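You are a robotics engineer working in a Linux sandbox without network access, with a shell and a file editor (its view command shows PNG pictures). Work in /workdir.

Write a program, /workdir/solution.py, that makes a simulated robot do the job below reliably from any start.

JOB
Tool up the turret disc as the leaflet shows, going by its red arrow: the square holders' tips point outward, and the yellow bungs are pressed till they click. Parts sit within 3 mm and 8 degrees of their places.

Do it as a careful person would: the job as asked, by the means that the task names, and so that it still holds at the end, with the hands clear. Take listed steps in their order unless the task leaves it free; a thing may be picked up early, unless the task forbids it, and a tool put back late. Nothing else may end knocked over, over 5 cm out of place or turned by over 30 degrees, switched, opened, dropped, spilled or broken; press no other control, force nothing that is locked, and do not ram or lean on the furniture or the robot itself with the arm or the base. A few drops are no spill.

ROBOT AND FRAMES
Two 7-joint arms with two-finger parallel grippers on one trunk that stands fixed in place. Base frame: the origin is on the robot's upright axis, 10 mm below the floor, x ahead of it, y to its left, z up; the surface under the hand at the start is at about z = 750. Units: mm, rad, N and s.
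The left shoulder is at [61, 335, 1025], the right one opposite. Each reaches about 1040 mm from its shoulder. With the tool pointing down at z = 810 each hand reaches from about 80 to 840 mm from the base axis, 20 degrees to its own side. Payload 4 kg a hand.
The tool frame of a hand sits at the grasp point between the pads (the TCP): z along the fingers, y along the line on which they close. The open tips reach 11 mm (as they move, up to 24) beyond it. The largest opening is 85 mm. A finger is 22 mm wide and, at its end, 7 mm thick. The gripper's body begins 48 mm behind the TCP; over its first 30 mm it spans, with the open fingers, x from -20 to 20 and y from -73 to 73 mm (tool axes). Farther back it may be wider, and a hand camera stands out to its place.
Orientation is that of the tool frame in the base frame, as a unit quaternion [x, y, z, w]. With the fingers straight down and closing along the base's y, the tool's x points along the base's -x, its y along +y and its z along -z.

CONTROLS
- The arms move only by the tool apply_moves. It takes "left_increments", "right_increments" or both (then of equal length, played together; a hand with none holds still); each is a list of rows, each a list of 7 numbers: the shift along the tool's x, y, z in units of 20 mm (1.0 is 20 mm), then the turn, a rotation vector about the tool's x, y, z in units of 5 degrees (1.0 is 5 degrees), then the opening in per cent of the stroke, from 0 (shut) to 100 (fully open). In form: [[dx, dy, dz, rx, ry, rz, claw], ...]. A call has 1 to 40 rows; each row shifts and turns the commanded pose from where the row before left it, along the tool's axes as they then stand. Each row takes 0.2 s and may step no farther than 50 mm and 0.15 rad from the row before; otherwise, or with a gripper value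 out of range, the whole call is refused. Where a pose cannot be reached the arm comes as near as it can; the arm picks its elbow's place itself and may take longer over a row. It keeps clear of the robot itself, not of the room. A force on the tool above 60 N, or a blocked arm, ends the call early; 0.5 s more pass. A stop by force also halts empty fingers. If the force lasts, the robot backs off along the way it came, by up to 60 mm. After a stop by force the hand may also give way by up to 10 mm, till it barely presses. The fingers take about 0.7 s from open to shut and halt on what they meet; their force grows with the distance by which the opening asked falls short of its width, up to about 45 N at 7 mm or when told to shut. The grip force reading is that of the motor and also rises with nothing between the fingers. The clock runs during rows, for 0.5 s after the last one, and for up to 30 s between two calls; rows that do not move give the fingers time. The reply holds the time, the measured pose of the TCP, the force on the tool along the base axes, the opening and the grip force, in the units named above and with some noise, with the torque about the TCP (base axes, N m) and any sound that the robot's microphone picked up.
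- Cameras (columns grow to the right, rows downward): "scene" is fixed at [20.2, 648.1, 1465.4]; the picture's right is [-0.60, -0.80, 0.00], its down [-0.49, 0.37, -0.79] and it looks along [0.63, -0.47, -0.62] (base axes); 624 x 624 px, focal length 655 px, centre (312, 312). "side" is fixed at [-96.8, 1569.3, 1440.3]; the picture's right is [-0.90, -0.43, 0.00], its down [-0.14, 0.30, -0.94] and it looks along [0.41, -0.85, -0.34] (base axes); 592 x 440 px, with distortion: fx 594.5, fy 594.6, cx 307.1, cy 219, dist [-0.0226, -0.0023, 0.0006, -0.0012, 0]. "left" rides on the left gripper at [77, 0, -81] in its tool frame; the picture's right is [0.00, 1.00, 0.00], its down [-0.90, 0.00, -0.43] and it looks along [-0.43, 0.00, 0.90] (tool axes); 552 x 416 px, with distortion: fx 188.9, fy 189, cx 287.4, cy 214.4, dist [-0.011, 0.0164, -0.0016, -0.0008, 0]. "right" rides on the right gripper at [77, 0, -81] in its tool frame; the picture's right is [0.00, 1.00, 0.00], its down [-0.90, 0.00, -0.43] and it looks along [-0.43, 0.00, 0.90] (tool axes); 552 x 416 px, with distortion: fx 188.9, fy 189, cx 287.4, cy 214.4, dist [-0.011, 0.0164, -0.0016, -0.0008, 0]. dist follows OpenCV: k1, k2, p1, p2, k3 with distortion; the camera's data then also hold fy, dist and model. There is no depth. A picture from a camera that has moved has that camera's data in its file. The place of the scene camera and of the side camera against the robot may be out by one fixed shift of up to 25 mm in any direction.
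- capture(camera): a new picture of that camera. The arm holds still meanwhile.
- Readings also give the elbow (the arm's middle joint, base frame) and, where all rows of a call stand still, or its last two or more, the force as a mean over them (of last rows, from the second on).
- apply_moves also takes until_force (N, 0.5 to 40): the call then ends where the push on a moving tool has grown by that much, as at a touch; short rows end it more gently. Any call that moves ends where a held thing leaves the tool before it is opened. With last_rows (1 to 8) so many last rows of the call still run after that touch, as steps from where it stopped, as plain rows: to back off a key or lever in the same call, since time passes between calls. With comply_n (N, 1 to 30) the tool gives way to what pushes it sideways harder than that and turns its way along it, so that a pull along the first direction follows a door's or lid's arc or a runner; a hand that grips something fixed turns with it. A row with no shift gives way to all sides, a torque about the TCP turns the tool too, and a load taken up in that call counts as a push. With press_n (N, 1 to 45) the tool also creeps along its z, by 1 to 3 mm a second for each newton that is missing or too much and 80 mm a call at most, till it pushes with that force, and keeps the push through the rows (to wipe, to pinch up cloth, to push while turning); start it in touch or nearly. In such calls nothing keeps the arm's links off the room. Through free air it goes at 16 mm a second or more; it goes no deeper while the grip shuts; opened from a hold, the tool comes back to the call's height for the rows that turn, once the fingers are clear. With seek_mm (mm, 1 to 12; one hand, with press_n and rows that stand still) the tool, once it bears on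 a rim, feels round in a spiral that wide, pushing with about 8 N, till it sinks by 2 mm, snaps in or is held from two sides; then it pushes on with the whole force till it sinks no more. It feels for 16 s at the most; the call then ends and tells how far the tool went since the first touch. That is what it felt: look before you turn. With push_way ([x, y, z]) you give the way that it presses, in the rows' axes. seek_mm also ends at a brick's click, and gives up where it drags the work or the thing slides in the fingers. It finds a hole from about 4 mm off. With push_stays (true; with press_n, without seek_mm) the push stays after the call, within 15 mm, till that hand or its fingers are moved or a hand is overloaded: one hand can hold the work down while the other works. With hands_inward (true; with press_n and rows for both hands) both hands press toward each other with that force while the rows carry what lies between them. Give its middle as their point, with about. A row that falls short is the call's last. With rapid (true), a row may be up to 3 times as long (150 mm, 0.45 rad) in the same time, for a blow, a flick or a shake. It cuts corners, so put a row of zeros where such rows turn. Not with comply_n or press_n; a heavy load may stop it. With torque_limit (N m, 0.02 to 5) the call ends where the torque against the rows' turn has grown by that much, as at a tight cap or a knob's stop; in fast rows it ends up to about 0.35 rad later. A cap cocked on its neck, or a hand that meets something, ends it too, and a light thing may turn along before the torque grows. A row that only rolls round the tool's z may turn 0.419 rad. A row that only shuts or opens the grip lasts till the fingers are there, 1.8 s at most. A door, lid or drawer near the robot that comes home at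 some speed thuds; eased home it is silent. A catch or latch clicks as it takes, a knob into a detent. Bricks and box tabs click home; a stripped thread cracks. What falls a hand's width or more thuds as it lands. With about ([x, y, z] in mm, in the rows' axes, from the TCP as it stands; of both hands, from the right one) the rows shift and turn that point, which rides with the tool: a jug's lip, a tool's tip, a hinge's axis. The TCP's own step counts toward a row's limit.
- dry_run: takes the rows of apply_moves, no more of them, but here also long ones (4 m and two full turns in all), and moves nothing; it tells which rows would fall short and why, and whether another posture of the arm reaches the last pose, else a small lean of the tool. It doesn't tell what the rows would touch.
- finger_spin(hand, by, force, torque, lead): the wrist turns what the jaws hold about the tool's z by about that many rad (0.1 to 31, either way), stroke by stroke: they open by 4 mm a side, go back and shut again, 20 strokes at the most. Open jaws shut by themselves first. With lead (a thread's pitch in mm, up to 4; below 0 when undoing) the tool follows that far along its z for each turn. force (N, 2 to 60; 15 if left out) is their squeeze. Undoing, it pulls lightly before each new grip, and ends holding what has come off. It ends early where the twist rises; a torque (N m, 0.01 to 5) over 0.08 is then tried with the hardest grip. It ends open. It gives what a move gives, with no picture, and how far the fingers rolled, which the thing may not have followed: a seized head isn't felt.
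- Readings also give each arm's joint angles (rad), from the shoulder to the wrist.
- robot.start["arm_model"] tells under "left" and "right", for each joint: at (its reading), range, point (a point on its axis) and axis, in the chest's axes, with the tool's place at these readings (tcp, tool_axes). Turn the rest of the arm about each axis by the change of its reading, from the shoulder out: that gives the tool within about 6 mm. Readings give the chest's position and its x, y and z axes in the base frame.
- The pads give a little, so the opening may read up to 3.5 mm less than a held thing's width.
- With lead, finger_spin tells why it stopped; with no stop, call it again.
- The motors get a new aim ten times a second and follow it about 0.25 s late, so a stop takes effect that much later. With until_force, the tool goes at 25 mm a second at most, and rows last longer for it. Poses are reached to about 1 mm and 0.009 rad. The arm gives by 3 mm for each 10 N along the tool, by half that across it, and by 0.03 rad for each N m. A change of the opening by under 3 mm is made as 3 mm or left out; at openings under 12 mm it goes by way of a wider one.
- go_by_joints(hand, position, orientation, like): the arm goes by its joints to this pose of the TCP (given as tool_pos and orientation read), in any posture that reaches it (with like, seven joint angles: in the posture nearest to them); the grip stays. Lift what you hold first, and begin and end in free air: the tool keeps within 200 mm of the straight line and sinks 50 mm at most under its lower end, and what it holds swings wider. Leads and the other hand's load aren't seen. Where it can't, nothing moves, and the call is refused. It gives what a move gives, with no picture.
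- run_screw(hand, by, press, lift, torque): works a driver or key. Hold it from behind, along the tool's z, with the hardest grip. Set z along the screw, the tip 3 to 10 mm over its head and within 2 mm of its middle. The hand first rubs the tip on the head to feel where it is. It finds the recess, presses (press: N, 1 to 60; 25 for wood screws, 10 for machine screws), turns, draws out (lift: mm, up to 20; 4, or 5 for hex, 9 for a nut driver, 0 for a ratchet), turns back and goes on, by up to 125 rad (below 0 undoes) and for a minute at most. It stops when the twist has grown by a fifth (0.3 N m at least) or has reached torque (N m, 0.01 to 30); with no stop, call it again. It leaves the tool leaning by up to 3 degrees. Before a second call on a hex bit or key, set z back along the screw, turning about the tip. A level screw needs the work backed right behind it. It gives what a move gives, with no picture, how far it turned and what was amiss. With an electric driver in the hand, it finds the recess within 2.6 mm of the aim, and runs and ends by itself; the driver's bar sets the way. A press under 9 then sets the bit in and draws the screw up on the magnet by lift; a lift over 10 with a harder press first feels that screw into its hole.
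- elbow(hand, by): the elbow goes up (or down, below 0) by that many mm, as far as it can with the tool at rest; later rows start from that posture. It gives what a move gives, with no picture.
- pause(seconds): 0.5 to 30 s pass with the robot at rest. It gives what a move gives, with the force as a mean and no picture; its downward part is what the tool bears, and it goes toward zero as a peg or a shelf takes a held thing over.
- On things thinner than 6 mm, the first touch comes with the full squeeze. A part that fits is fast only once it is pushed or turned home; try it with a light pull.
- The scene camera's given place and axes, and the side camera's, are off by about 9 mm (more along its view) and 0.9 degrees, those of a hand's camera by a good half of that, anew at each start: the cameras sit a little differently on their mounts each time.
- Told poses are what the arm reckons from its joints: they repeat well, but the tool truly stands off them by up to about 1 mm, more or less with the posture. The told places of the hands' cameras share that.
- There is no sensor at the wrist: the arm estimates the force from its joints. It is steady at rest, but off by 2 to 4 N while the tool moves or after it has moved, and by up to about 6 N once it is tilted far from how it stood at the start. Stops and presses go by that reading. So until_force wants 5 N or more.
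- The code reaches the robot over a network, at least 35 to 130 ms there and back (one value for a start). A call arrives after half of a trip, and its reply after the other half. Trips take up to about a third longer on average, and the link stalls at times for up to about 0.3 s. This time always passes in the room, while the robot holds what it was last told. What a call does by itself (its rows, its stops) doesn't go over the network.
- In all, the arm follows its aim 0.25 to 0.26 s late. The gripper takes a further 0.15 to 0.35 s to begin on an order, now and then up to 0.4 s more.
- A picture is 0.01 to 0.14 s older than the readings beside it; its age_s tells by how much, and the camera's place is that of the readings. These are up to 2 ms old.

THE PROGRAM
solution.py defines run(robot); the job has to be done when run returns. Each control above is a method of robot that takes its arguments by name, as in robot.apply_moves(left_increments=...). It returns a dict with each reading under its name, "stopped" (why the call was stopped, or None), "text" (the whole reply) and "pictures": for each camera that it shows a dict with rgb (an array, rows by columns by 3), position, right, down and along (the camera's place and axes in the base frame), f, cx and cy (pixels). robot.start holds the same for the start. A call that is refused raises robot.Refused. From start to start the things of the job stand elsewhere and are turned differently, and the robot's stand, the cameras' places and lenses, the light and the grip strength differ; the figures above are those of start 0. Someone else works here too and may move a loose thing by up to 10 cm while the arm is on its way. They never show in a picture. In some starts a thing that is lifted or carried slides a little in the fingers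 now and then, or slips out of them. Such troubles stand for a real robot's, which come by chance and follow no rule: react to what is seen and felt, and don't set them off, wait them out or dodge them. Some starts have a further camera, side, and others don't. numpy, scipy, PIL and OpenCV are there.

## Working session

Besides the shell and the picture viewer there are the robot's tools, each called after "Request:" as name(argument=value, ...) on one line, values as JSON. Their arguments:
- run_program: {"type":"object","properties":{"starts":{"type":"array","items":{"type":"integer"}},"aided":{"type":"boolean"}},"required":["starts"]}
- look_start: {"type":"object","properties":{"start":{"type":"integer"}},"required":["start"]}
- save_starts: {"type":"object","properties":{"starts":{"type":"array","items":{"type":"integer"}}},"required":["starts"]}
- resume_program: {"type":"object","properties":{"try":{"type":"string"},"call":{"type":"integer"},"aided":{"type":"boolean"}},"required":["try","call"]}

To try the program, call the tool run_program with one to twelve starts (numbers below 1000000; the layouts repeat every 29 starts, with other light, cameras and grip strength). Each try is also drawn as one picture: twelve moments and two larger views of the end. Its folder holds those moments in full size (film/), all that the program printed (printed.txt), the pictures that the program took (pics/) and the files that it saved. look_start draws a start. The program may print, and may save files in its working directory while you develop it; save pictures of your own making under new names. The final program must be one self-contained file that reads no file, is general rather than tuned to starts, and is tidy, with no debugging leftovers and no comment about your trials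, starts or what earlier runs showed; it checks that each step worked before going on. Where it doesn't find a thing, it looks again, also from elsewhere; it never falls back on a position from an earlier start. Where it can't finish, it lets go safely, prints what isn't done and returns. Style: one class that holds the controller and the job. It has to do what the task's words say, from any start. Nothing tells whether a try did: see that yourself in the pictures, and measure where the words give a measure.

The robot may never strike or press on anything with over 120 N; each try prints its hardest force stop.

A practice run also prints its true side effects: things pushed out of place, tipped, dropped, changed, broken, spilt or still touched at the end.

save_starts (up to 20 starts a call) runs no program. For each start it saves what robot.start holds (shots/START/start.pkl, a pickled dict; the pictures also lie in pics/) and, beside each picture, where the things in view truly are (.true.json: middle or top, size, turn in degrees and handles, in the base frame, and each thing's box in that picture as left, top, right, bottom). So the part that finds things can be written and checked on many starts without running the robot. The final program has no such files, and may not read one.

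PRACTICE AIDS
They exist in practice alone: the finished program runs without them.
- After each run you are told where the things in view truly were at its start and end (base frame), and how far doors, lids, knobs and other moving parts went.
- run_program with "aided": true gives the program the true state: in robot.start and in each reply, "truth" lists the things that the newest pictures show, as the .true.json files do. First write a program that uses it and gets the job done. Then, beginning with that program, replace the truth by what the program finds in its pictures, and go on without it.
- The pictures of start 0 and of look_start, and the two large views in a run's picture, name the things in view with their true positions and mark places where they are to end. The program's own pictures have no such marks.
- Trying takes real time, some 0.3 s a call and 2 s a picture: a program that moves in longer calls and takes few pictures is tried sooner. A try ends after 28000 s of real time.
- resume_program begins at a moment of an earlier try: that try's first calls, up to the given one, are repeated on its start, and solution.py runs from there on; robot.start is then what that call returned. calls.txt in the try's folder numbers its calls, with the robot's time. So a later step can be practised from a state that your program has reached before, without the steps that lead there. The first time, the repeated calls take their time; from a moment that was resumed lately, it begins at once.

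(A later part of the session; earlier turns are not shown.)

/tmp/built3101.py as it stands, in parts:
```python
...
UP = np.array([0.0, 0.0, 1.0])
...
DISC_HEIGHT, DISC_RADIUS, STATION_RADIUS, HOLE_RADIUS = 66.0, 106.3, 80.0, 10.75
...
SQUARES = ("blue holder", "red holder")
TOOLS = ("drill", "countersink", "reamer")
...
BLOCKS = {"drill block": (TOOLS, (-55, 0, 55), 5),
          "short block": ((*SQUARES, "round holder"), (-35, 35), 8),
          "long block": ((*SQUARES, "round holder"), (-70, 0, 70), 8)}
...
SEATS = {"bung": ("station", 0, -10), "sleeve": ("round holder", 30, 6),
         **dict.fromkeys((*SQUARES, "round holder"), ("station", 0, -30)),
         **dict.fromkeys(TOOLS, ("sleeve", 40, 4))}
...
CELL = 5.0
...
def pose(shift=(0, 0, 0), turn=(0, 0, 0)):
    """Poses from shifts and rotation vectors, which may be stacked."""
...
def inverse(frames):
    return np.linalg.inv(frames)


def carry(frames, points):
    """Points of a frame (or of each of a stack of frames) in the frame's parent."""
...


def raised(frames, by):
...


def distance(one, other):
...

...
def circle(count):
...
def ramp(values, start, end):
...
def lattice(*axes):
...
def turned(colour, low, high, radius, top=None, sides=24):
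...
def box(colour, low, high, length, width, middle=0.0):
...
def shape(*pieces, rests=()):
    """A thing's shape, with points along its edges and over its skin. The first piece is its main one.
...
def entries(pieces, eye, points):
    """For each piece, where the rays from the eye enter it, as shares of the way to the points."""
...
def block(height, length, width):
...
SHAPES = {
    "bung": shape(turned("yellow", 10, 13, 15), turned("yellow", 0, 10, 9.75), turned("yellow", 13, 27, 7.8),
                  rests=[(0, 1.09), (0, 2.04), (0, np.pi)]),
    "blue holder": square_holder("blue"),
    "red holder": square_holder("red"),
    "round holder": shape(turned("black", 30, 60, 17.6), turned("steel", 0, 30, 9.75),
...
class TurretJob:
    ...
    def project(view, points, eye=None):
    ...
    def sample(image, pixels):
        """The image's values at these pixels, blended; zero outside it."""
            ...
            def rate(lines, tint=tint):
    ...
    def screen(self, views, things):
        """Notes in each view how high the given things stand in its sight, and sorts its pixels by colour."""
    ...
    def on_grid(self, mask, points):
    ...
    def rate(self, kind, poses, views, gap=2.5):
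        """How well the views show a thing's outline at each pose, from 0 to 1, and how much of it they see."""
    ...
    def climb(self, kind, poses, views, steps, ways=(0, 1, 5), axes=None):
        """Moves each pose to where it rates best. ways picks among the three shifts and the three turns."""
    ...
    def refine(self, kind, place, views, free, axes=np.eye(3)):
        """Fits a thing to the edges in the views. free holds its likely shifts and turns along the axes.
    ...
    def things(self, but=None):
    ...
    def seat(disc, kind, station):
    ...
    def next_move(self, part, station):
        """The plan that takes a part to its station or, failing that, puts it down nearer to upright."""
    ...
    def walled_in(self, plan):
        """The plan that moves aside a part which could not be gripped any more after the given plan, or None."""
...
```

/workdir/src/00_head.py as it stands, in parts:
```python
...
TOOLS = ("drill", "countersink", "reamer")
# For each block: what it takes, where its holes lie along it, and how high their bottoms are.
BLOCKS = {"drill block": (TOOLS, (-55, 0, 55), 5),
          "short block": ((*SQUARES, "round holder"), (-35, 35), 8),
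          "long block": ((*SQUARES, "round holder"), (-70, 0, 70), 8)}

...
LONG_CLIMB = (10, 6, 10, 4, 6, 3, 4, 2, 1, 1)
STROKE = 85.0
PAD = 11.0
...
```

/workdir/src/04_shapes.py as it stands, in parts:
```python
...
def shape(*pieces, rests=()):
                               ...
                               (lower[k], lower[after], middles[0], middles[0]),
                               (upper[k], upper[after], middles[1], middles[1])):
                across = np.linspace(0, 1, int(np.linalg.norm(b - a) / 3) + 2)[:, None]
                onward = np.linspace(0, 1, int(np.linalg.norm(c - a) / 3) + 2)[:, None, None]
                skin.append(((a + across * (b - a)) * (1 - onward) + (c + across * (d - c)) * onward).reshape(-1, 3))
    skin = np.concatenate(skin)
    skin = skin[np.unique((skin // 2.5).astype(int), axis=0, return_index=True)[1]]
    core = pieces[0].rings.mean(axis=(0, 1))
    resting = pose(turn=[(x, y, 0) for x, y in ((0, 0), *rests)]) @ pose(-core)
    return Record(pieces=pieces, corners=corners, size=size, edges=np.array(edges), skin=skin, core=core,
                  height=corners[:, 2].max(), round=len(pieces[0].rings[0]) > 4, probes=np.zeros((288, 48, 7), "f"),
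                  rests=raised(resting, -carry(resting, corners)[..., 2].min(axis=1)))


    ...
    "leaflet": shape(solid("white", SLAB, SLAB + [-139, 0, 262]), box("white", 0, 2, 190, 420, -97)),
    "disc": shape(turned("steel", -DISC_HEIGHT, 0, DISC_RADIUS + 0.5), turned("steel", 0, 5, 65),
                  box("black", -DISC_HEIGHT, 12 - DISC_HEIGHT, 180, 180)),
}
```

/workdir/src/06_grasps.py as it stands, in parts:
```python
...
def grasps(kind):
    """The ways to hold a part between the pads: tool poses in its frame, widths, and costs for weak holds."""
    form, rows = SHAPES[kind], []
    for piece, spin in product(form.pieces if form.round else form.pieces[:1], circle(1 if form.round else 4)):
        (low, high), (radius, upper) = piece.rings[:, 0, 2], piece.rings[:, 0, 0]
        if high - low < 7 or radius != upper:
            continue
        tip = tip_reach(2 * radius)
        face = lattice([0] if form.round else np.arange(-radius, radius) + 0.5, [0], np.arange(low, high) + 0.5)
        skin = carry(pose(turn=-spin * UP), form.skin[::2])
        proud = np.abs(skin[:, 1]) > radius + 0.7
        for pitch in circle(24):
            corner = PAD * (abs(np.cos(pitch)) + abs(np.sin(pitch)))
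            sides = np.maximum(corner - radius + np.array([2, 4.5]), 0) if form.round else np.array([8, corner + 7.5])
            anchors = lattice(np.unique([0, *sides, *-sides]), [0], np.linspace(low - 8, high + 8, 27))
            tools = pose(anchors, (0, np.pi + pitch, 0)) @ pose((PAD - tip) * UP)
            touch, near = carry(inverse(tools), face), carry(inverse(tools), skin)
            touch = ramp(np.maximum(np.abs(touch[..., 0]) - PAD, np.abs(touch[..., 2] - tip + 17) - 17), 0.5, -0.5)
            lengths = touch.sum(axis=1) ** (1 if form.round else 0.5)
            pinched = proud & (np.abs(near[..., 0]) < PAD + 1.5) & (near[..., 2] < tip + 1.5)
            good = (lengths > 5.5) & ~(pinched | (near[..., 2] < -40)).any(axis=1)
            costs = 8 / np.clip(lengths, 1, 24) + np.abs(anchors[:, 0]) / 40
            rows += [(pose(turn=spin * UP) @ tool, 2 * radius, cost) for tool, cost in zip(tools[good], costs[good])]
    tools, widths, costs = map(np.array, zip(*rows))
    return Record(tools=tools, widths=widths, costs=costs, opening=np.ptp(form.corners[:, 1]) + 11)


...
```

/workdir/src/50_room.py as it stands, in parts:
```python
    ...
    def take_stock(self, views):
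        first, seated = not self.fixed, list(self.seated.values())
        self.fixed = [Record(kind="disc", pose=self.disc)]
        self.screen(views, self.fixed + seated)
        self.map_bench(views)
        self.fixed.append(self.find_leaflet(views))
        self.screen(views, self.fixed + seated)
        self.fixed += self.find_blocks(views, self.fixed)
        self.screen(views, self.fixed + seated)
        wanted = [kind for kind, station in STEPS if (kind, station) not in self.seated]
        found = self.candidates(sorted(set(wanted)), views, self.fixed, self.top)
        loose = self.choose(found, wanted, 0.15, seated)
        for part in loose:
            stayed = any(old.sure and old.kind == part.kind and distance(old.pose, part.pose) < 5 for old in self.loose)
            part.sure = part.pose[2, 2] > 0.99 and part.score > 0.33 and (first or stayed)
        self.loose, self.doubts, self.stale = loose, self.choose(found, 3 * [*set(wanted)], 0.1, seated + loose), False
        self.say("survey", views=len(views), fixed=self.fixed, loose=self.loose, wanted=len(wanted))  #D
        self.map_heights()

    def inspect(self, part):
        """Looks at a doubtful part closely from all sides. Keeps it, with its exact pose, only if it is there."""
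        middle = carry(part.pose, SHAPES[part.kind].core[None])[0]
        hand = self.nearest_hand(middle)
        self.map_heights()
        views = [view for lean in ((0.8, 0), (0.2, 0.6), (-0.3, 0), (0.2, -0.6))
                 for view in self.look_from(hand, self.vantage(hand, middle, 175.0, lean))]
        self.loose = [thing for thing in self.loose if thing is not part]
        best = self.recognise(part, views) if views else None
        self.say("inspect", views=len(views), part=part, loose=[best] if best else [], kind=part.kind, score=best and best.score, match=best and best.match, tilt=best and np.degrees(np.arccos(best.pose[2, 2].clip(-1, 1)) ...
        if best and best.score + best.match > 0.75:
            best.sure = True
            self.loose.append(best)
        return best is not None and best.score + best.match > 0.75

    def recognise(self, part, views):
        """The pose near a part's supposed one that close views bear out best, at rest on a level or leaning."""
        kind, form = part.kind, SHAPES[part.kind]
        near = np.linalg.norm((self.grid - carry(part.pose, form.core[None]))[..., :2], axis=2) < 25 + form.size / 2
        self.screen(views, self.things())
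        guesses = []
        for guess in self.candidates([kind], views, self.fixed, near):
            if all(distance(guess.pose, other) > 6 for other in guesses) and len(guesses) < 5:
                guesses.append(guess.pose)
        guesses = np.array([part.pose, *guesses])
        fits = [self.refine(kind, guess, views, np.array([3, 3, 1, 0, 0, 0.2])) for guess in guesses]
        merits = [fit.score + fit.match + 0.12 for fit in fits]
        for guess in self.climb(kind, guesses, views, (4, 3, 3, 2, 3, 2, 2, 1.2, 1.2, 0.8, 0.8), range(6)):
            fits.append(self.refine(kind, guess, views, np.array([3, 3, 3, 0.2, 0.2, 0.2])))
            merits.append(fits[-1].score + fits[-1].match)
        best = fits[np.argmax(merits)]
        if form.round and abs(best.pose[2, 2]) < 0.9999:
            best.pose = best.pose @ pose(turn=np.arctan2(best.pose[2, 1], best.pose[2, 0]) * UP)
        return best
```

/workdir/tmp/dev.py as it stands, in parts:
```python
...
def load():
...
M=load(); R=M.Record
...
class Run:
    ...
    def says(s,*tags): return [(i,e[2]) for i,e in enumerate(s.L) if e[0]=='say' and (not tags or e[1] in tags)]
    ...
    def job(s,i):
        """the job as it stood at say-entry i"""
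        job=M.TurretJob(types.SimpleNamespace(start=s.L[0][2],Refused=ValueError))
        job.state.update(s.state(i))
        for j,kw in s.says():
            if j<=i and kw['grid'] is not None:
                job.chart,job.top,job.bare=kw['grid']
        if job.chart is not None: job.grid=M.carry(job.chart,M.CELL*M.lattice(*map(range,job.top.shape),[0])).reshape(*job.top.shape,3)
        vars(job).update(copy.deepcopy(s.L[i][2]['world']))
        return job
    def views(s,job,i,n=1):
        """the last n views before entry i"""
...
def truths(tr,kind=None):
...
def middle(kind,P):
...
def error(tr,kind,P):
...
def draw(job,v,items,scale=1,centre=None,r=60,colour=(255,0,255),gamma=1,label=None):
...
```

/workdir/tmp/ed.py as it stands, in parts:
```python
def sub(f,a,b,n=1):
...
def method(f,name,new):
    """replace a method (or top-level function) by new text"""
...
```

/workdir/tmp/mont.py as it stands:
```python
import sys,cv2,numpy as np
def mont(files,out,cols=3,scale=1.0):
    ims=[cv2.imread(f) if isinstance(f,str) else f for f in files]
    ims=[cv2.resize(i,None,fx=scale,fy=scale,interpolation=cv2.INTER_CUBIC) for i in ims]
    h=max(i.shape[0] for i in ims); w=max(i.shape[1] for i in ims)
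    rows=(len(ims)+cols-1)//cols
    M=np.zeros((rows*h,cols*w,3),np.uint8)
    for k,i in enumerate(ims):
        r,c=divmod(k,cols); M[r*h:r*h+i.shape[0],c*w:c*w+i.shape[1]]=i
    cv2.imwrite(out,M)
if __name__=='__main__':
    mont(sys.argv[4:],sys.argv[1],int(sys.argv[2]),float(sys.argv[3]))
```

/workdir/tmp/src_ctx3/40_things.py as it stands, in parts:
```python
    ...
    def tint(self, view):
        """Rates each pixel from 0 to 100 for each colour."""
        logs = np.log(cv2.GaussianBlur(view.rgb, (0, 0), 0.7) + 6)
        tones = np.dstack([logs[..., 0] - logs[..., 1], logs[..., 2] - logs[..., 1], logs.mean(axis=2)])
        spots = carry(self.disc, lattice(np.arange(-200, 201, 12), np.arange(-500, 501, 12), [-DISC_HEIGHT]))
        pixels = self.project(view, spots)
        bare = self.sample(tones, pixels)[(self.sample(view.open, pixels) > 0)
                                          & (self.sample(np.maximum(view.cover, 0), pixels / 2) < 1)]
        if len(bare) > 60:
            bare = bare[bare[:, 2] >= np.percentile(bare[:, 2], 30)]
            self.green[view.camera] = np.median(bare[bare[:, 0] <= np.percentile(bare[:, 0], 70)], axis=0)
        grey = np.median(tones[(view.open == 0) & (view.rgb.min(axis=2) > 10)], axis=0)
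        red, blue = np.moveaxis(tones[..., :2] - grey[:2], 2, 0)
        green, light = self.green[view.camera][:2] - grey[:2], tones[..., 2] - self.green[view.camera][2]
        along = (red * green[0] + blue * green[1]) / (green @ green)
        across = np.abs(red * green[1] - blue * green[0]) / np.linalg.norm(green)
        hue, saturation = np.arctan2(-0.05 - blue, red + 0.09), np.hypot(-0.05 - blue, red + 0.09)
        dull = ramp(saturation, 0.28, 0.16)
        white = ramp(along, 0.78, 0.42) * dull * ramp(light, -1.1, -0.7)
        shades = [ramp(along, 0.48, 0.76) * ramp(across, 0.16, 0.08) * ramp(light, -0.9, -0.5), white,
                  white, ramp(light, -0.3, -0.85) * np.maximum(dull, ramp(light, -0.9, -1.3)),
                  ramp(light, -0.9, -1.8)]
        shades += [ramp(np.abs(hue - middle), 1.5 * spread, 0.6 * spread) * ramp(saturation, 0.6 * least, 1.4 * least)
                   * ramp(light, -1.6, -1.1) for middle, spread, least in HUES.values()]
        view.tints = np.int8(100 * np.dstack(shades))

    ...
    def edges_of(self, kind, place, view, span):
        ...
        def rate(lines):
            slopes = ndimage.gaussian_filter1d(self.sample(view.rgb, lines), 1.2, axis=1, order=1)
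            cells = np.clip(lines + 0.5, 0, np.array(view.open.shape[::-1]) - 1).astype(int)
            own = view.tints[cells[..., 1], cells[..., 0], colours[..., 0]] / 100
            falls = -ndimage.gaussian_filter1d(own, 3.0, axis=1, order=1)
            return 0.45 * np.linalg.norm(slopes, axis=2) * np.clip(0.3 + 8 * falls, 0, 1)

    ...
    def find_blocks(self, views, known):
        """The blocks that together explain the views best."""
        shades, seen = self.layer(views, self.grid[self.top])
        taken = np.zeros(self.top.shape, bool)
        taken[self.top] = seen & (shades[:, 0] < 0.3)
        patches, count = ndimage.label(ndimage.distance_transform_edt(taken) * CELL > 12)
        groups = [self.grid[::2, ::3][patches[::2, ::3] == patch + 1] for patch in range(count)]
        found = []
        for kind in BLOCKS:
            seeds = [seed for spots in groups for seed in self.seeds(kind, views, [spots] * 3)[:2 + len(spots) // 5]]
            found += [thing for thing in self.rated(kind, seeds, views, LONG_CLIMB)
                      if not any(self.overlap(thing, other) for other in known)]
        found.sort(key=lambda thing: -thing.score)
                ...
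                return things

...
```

View /workdir/tmp/a.png

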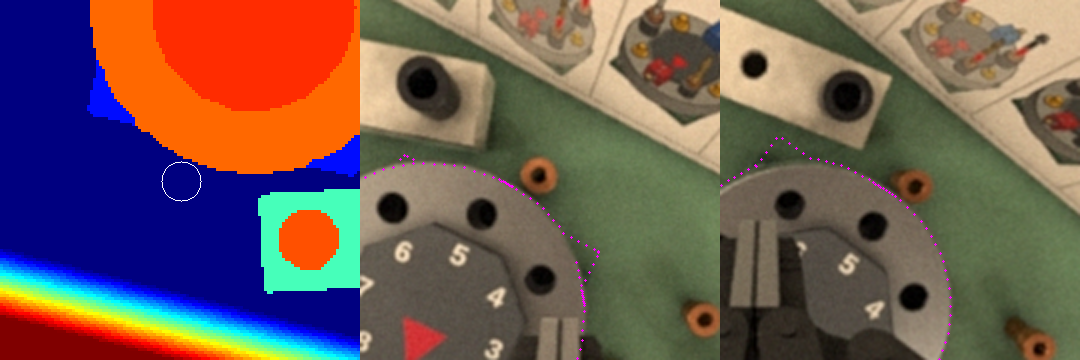

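```bash
cd /workdir/tmp; head -30 t7.py; cat truth.py | head -30; python - <<'EOF'
import json,glob
f=glob.glob('/workdir/shots/8/*/*scene.true.json')+glob.glob('/workdir/shots/8/*scene.true.json'); d=json.load(open(f[0])); d=d['things'] if isinstance(d,dict) else d
print(f,[ {k:v for k,v in t.items() if k!='box'} for t in d if not any(w in t['name'] for w in('holder','sleeve','bung','drill','nylon','count','ream'))])
EOF
```

```text
import dev,numpy as np,collections,sys
M=dev.load(); R=M.Record
S=dev.surveys(); st=collections.defaultdict(list); pe=collections.defaultdict(list)
for s in (0,3,4,9,14,18,19,23,28):
    job,views=dev.dataset(M,S[s])
    T=[(k,P) for k,P,t in dev.true_things(M,s) if P is not None]
    job.screen(views,[R(kind='disc',pose=job.disc)]+[R(kind=k,pose=P) for k,P in T if 'block' in k])
    for k,P in T:
        if 'block' in k: continue
        vs=[v for v in views if np.linalg.norm(v.eye[:3,3]-P[:3,3])<380]
        Q=job.refine(k,P,vs,np.array([3,3,0.7,0,0,0.05]))
        pe[k].append(Q[:3,3]-P[:3,3])
        for v in vs:
            pts,px,ac=job.edges_of(k,Q,v,2)
            if not len(pts): continue
            e=M.outline(M.SHAPES[k],M.carry(M.inverse(Q),v.eye[None,:3,3])[0])
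            idx=np.argmin(np.linalg.norm(pts[:,None]-e.points,axis=2),axis=1)
            W=M.carry(Q,pts); o=e.outward[idx]
            scale=M.dot(job.project(v,W+o@Q[:3,:3].T)-job.project(v,W),ac)
            r=M.dot(px-job.project(v,W),ac)/scale
            for i,rr,oo,p in zip(idx,r,o,pts):
                side=abs(e.tangents[i][2])>0.5
                st[(k,e.own[i],'side' if side else 'z%.0f'%p[2])].append((rr,oo[2],np.hypot(*oo[:2])))
for k in sorted(st):
    a=np.array(st[k])
    if len(a)<150: continue
    if k[2]=='side': print(k,len(a),'dr %.2f'%np.median(a[:,0]))
    else:
        A=a[:,1:]; w=np.ones(len(a))
        for _ in range(5): c=np.linalg.lstsq(A*w[:,None],a[:,0]*w,rcond=None)[0]; w=1/np.sqrt(1+((A@c-a[:,0])/0.4)**2)
import json,glob,pickle,numpy as np
def things(s):
    out={}
    for f in glob.glob(f'/workdir/shots/{s}/pics/*.true.json'):
        for t in json.load(open(f))['things']:
            out[(t['name'],tuple(t.get('centre',t.get('top',[]))))]=t
    return list(out.values())
['/workdir/shots/8/pics/000_scene.true.json'] []
```

```bash
cd /workdir/tmp; cat > e.py <<'EOF'
from ed import *
sub('06','for pitch in circle(24):','for pitch in circle(48):')
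sub('06','''            sides = np.maximum(corner - radius + np.array([2, 4.5]), 0) if form.round else np.array([8, corner + 7.5])
''','''            sides = np.maximum([corner - radius + 2, corner - radius + 4.5, 7] if form.round else [8, corner + 7.5], 0)
''')
sub('06','np.abs(anchors[:, 0]) / 40','np.abs(anchors[:, 0]) / 40 + 0.2 * (np.abs(anchors[:, 0]) == 7)')
EOF
python e.py; python - <<'EOF'
from dev import *
r=Run('017_start8')
for i,kw in r.says('plan')[:11:3]:
    job=r.job(i); s=[p for p in job.loose if p.kind=='sleeve' and abs(p.pose[0,3]-777)<8]; t0=time.time()
    m=job.next_move(s[0],None); t1=time.time()-t0; w=job.walled_in(kw['plan']); print(kw['line'][:50],m and round(m.cost,2),round(t1,1),w and w.cost)
ims=[]
for name in ('017_start13','017_start16','017_start12','017_start8'):
    r=Run(name); i,kw=r.says('survey')[0]; job=r.job(i); vs=r.views(job,i,13)
    for j,k2 in r.says('inspect')[:20]+r.says('survey')[1:4]: vs+=r.views(job,j,k2['views'])
    G=M.lattice(np.arange(-150,150.),np.arange(-150,150.),[-58]); P=M.carry(job.disc,G); cols=[]
    for v in vs:
        eye=M.carry(M.inverse(job.disc),v.eye[None,:3,3])[0]
        if np.linalg.norm(eye)>380: continue
        px=job.project(v,P); ok=(job.sample(v.open,px)>0)&np.isinf(M.entries([M.turned('steel',-40,0,108)],eye,G)[0])
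        c=job.sample(v.rgb,px); c[~ok]=np.nan; cols.append(c)
    im=np.uint8(np.nan_to_num(np.nanmedian(cols,axis=0)).reshape(300,300,3)[...,::-1]*1.4).copy(); cv2.rectangle(im,(60,60),(240,240),(255,0,255),1); ims.append(im)
mont(ims,'a.png',4,1)
EOF
```

```text
plan t=138 c62 kind=bung station=3 hand=right cost 3.95 6.7 None
!aside t=255 c-1 kind=sleeve now=4.05 later=None
plan t=255 c111 kind=blue holder station=5 hand=ri 4.05 6.4 4.045994589039707
!aside t=444 c-1 kind=sleeve now=4.05 later=None
plan t=444 c185 kind=blue holder station=5 hand=ri 4.05 6.0 4.048891088160353
plan t=640 c263 kind=red holder station=1 hand=lef None 13.0 None<stdin>:16: RuntimeWarning: All-NaN slice encountered
```

View /workdir/tmp/a.png

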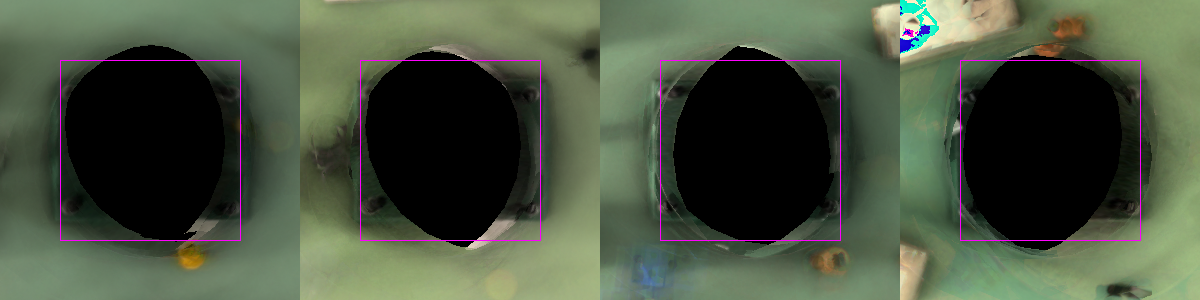

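```bash
cd /workdir/tmp; cat > e.py <<'EOF'
from ed import *
sub('04','''    "disc": shape(turned("steel", -DISC_HEIGHT, 0, DISC_RADIUS + 0.5), turned("steel", 0, 5, 65),
                  box("black", -DISC_HEIGHT, 12 - DISC_HEIGHT, 180, 180)),''','''    "disc": shape(turned("steel", -40, 0, DISC_RADIUS + 0.5), turned("steel", 0, 5, 65),
                  box("black", -DISC_HEIGHT, 12 - DISC_HEIGHT, 140, 200), turned("black", -DISC_HEIGHT, -40, 60)),''')
sub('00','''BLOCKS = {"drill block": (TOOLS, (-55, 0, 55), 5),
          "short block": ((*SQUARES, "round holder"), (-35, 35), 8),
          "long block": ((*SQUARES, "round holder"), (-70, 0, 70), 8)}''','''BLOCKS = {"drill block": (-55, 0, 55), "short block": (-35, 35), "long block": (-70, 0, 70)}''')
sub('00','# For each block: what it takes, where its holes lie along it, and how high their bottoms are.','# Where the holes lie along each block.')
method('40','holes','''
    def holes(self, kind):
        """The feet of parts of this kind that would stand in a hole of the blocks or of the disc."""
        taker, mouth, foot = SEATS[kind]
        feet = [self.seat(self.disc, kind, station) for station in range(1, 9)
                if ["station", *(other for other, number in self.seated if number == station)][-1] == taker]
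        for thing in self.fixed:
            if thing.kind in BLOCKS and (kind in TOOLS) == (thing.kind == "drill block") and thing.pose[2, 2] > 0.9:
                height = max(SHAPES[thing.kind].height - mouth + foot, 5)
                feet += [thing.pose @ pose((offset, 0, height)) for offset in BLOCKS[thing.kind]]
        return np.reshape(feet, (-1, 4, 4))

    def clearance(self, kind, poses, things):
        """How far a part at each pose is from the bench and from these things; below zero if it is sunk in one."""
        form = SHAPES[kind]
        points = carry(poses, np.vstack([form.corners[::2 if form.round else 1], form.skin[::len(form.skin) // 120]]))
        gaps = np.full(len(poses), 50.0)
        for thing in things:
            other = SHAPES[thing.kind]
            near = distance(poses, thing.pose) < form.size + 0.7 * other.size + 50
            local = carry(inverse(thing.pose), points[near])
            for piece in other.pieces:
                gaps[near] = np.minimum(gaps[near], (local @ piece.normals.T - piece.offsets).max(axis=2).min(axis=1))
        return points[..., 2].min(axis=1) - self.bench, gaps

    def likelihood(self, kind, poses):
        """From 0 to 1, how well a part could rest at each pose, neither afloat nor sunk into something."""
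        gaps = np.minimum(*self.clearance(kind, poses, [thing for thing in self.things() if thing.sure]))
        in_hole = (distance(poses[:, None], self.holes(kind)) < 8).any(axis=1) & (poses[:, 2, 2] > 0.95)
        return np.where(in_hole, 1, ramp(gaps, -9, -3) * ramp(gaps, 12, 3))
''')
method('40','ground','''
    def ground(self, points):
        """The height of the bench, or of the disc or block, under each point."""
        tops = np.full(points.shape[:-1], self.bench)
        for thing in self.fixed:
            if thing.kind != "leaflet":
                local = inverse(thing.pose)
                sky = carry(thing.pose, SHAPES[thing.kind].core[None])[0] + 1e6 * UP
                drops = entries(SHAPES[thing.kind].pieces, carry(local, sky[None])[0], carry(local, points))
                tops = np.maximum(tops, sky[2] - drops.min(axis=0) * (sky[2] - points[..., 2]))
        return tops
''')
method('40','seeds','''
    def seeds(self, kind, views, rests, spots):
        """The best first guesses at a thing, given likely spots for each way in which it can rest."""
        form, guesses = SHAPES[kind], []
        for rest, places in zip(rests, spots):
            spins = circle(1 if form.round and abs(rest[2, 2]) > 0.99 else 24) / (2 if kind in BLOCKS else 1)
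            if len(places):
                tries = pose(places[:, None], np.outer(spins, UP)) @ rest
                scores = self.rate(kind, tries.reshape(-1, 4, 4), views, 4 + form.size / 80)[0].reshape(len(places), -1)
                guesses += [(scores[k, j], tries[k, j]) for k in range(len(places))
                            for j in np.argsort(-scores[k])[:4 if kind in SQUARES else 1]]
        return [guess for _, guess in sorted(guesses, key=lambda guess: -guess[0])[:24]]
''')
sub('40','self.seeds(kind, views, [spots] * 3)','self.seeds(kind, views, SHAPES[kind].rests, [spots] * 3)')
method('40','rated','''
    def rated(self, kind, poses, views, steps, ways=(0, 1, 5)):
        if not len(poses):
            return []
        poses = self.climb(kind, np.array(poses), views, steps, ways)
        scores = self.rate(kind, poses, views)[0] * np.where(poses[:, 2, 2] > 0.9, 1, 0.85)
        if kind in SEATS:
            scores *= self.likelihood(kind, poses) * (1 if len(ways) == 3 else 0.8)
        return [Record(kind=kind, pose=place, score=score, sure=kind not in SEATS)
                for place, score in zip(poses, scores)]
''')
method('40','candidates','''
    def candidates(self, kinds, views, cells):
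        """Likely parts of these kinds on the chosen cells of the bench's grid, best first."""
        raised_floor = np.column_stack([self.grid[cells][:, :2], self.ground(self.grid[cells])])

        @cache
        def layer(on_top, lift):
            return self.layer(views, (raised_floor if on_top else self.grid[cells]) + lift * UP)[0]

        def spots(form, rest):
            blur, places = max(np.ptp(form.pieces[0].rings[..., 0]) / 3, 5) / CELL, []
            for on_top, floor in enumerate((self.grid[cells], raised_floor)):
                blobs = np.zeros(cells.shape)
                blobs[cells] = layer(on_top, 6 * round(carry(rest, form.core)[0, 2] / 6))[:, form.pieces[0].colour]
                blobs = ndimage.gaussian_filter(blobs, blur) - ndimage.gaussian_filter(blobs, 2.5 * blur)
                peaks = (blobs * (blobs == ndimage.maximum_filter(blobs, 3)))[cells]
                peaks *= floor[:, 2] > self.bench + 2 * on_top - 1
                places += [floor[k] for k in np.argsort(-peaks)[:30 - 15 * on_top] if peaks[k] > 0.02]
            return np.array(places)

        found = []
        for kind in kinds:
            form, feet = SHAPES[kind], self.holes(kind)
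            level = self.seeds(kind, views, form.rests, [spots(form, rest) for rest in form.rests])
            level += [foot @ pose(turn=spin * UP) for foot in feet[self.on_grid(cells, feet[:, :3, 3])]
                      for spin in circle(1 if form.round else 12)]
            leaning = self.seeds(kind, views, form.leans, [spots(form, lean) for lean in form.leans])
            found += self.rated(kind, level, views, (3, 2, 2, 1.2, 1, 0.6))
            found += self.rated(kind, level[:12] + leaning, views, FREE_CLIMB, range(6))
        return sorted(found, key=lambda thing: -thing.score)
''')
sub('00','STROKE = 85.0','FREE_CLIMB = (4, 3, 3, 2, 3, 2, 2, 1.2, 1.2, 0.8)\nSTROKE = 85.0')
sub('04','''    resting = pose(turn=[(x, y, 0) for x, y in ((0, 0), *rests)]) @ pose(-core)
''','''    turns = [(x, y, 0) for x, y in ((0, 0), *rests)] + [(0, y, 0) for y in (0.4, 0.8, 1.2, 1.95, 2.35, 2.75)]
    resting = pose(turn=turns) @ pose(-core)
    resting = raised(resting, -carry(resting, corners)[..., 2].min(axis=1))
''')
sub('04','''rests=raised(resting, -carry(resting, corners)[..., 2].min(axis=1)))''','''rests=resting[:len(rests) + 1], leans=resting[len(rests) + 1:])''')
sub('40','''                  white, ramp(light, -0.3, -0.85) * np.maximum(dull, ramp(light, -0.9, -1.3)),
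''','''                  ramp(along, 0.85, 0.42) * dull * ramp(light, -1.1, -0.7),
                  ramp(light - 0.4 * ramp(along, 1, 0), -0.35, -1.1) * np.maximum(dull, ramp(light, -0.9, -1.3)),
''')
sub('40','''self.sample(view.rgb, lines), 1.2, axis=1, order=1)
            cells''','''np.sqrt(self.sample(view.rgb, lines) + 5), 1.2, axis=1, order=1)
            cells''')
sub('40','return 0.45 * np.linalg.norm','return 11 * np.linalg.norm')
method('50','recognise','''
    def recognise(self, part, views):
        """The pose near a part's supposed one that close views bear out best, at rest on a level or leaning."""
        kind, form = part.kind, SHAPES[part.kind]
        near = np.linalg.norm((self.grid - carry(part.pose, form.core))[..., :2], axis=2) < 25 + form.size / 2
        self.screen(views, [thing for thing in self.things() if thing.sure])
        guesses = []
        for guess in self.candidates([kind], views, near):
            like = [other for other in guesses if other.level == guess.level]
            if len(like) < 5 and all(distance(guess.pose, other.pose) > 6 for other in like):
                guesses.append(guess)
        fits = []
        for guess in [part, *guesses]:
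            fit = self.refine(kind, guess.pose, views, np.array([3, 3, 1, 0, 0, 0.2] if guess.level else [3] * 3 + [0.2] * 3))
            fit.level, fit.merit = guess.level, (fit.score + fit.match) * self.likelihood(kind, fit.pose[None])[0]
            fits.append(fit)
        best = max(fits, key=lambda fit: fit.merit + 0.12 * fit.level)
        if form.round and abs(best.pose[2, 2]) < 0.9999:
            best.pose = best.pose @ pose(turn=np.arctan2(best.pose[2, 1], best.pose[2, 0]) * UP)
        return best
''')
sub('40','sure=kind not in SEATS)','sure=kind not in SEATS, level=len(ways) == 3)')
EOF
python e.py; python - <<'EOF'
s=open('dev.py').read()
s=s.replace("        return job\n","        for t in job.fixed+list(job.seated.values()): t.sure=True\n        for t in job.loose+job.doubts: t.level=getattr(t,'level',True)\n        return job\n",1); open('dev.py','w').write(s)
EOF
cat > i1.py <<'EOF'
# re-run recorded inspections
import os; os.environ['OMP_NUM_THREADS']=os.environ['OPENBLAS_NUM_THREADS']='1'
from dev import *
from multiprocessing import Pool
cv2.setNumThreads(1)
def one(d):
    r=Run(d); out=[]; done=set()
    for n,(i,kw) in enumerate(r.says('inspect')):
        part=kw['part']; key=(part.kind,*(middle(part.kind,part.pose)/25).round())
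        if not kw['views'] or key in done or (r.name=='017_start13' and n>34): continue
        done.add(key); job=r.job(i); vs=r.views(job,i,kw['views']); part.level=getattr(part,'level',True)
        tr=[t for v in vs for t in truths(v.truth) if t['centre'][2]>600 and all(np.linalg.norm(middle(x.kind,x.pose)-t['centre'])>6 for x in job.things() if x.sure)]
        t0=time.time(); th=job.recognise(part,vs); e,t=error(tr,th.kind,th.pose); e=np.linalg.norm(e); tilt=np.degrees(np.arccos(np.clip(th.pose[2,2],-1,1)))
        e0=np.linalg.norm(error(tr,th.kind,part.pose)[0])
        out.append(('T' if e<3.5 and abs(tilt-t.get('tilt',0))<10 else 'W' if e0<60 else 'F',th.kind,th.merit,'%s:%d %.2f+%.2f e=%.0f tilt %.0f/%s'%(r.name,n,th.score,th.match,e,tilt,t.get('tilt')),time.time()-t0))
    return out
if __name__=='__main__':
    ds=[d for a in sys.argv[1:] for d in sorted(glob.glob('/workdir/runs/'+a))]
    O=[o for x in Pool(2).map(one,ds,1) for o in x]; print('time',np.mean([o[4] for o in O]))
    for k in sorted({o[1] for o in O}): print(k,'T',np.sort([o[2] for o in O if o[:2]==('T',k)]),'F',np.sort([o[2] for o in O if o[:2]==('F',k)])[-6:])
    for o in O:
        if o[0]=='W' or (o[0]=='T' and o[2]<0.85) or (o[0]=='F' and o[2]>0.65): print(o[0],o[1],'%.2f'%o[2],o[3])
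EOF
time python i1.py '01[27]*' 016_start8
```

```text
time 1.965210573647612
blue holder T [1.22 1.24 1.25 1.26 1.28 1.29 1.3  1.31 1.32 1.36 1.39 1.5 ] F [0.61]
bung T [1.42 1.43 1.44 1.46 1.48 1.49 1.63 1.64 1.71 1.73 1.77 1.8 ] F [0. 0.]
countersink T [0.88 0.93 1.02 1.35 1.4  1.41] F [0.3  0.35 0.5  0.52 0.88 0.96]
drill T [1.31 1.51 1.52 1.56 1.57 1.58 1.59] F [0.3]
reamer T [1.38 1.69] F [0.16 0.35 0.49 0.55 0.98]
red holder T [1.27 1.49] F []
round holder T [0.83 0.9  1.17 1.2  1.22 1.3  1.31 1.38 1.45] F [0.43 0.66 0.8  0.89 1.09 1.4 ]
sleeve T [1.22 1.24 1.47] F [0.1  0.19 0.2  1.59]
W reamer 0.58 012_start0:1 0.35+0.23 e=48 tilt 156/63
W reamer 0.40 012_start0:2 0.26+0.14 e=39 tilt 0/63
T round holder 0.83 012_start1:1 0.27+0.56 e=3 tilt 80/80
F sleeve 1.59 017_start13:28 0.87+0.72 e=nan tilt 180/None
W drill 1.13 017_start16:6 0.66+0.47 e=4 tilt 90/90
F countersink 0.88 017_start16:18 0.50+0.38 e=143 tilt 31/0
F reamer 0.98 017_start16:19 0.53+0.46 e=271 tilt 17/0
F round holder 1.09 017_start17:9 0.39+0.70 e=nan tilt 180/None
F round holder 0.80 017_start17:13 0.39+0.41 e=nan tilt 178/None
F round holder 0.66 017_start17:14 0.29+0.37 e=nan tilt 177/None
F round holder 0.89 017_start17:22 0.56+0.32 e=nan tilt 175/None
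W bung 1.55 017_start20:0 0.95+0.60 e=2 tilt 180/0
W bung 1.55 017_start20:1 0.96+0.59 e=2 tilt 180/0
F round holder 1.40 017_start20:12 0.61+0.80 e=nan tilt 180/None
F countersink 0.96 017_start8:5 0.44+0.53 e=nan tilt 24/None
W bung 1.37 016_start8:0 0.85+0.52 e=5 tilt 180/0
W round holder 1.27 016_start8:11 0.72+0.55 e=4 tilt 0/0
real	1m36.288s
user	3m2.338s
sys	0m6.935s
```

```bash
cd /workdir/tmp; cat > v4.py <<'EOF'
from dev import *
ims=[]
for a in sys.argv[1:]:
    name,n=a.split(':'); r=Run(name); i,kw=r.says('inspect')[int(n)]; job=r.job(i); part=kw['part']; part.level=getattr(part,'level',True)
    vs=r.views(job,i,kw['views']); th=job.recognise(part,vs); print(a,job.clearance(th.kind,th.pose[None],[t for t in job.things() if t.sure]))
    ims+=[draw(job,v,[(th.kind,th.pose)],1.4,middle(th.kind,th.pose),100,gamma=0.8,label=a) for v in vs[:2]]
mont(ims,'/workdir/tmp/a.png',4,1)
EOF
python v4.py 017_start13:28 017_start16:18 017_start16:19 017_start17:9 017_start17:22 017_start20:12 017_start8:5 012_start0:1
```

```text
017_start13:28 (array([0.08]), array([50.]))
017_start16:18 (array([2.24]), array([-1.76]))
017_start16:19 (array([4.47]), array([2.47]))
017_start17:9 (array([-0.19]), array([4.08]))
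017_start17:22 (array([63.53]), array([-2.47]))
017_start20:12 (array([0.13]), array([28.68]))
017_start8:5 (array([0.78]), array([-1.73]))
012_start0:1 (array([73.97]), array([0.2]))
```

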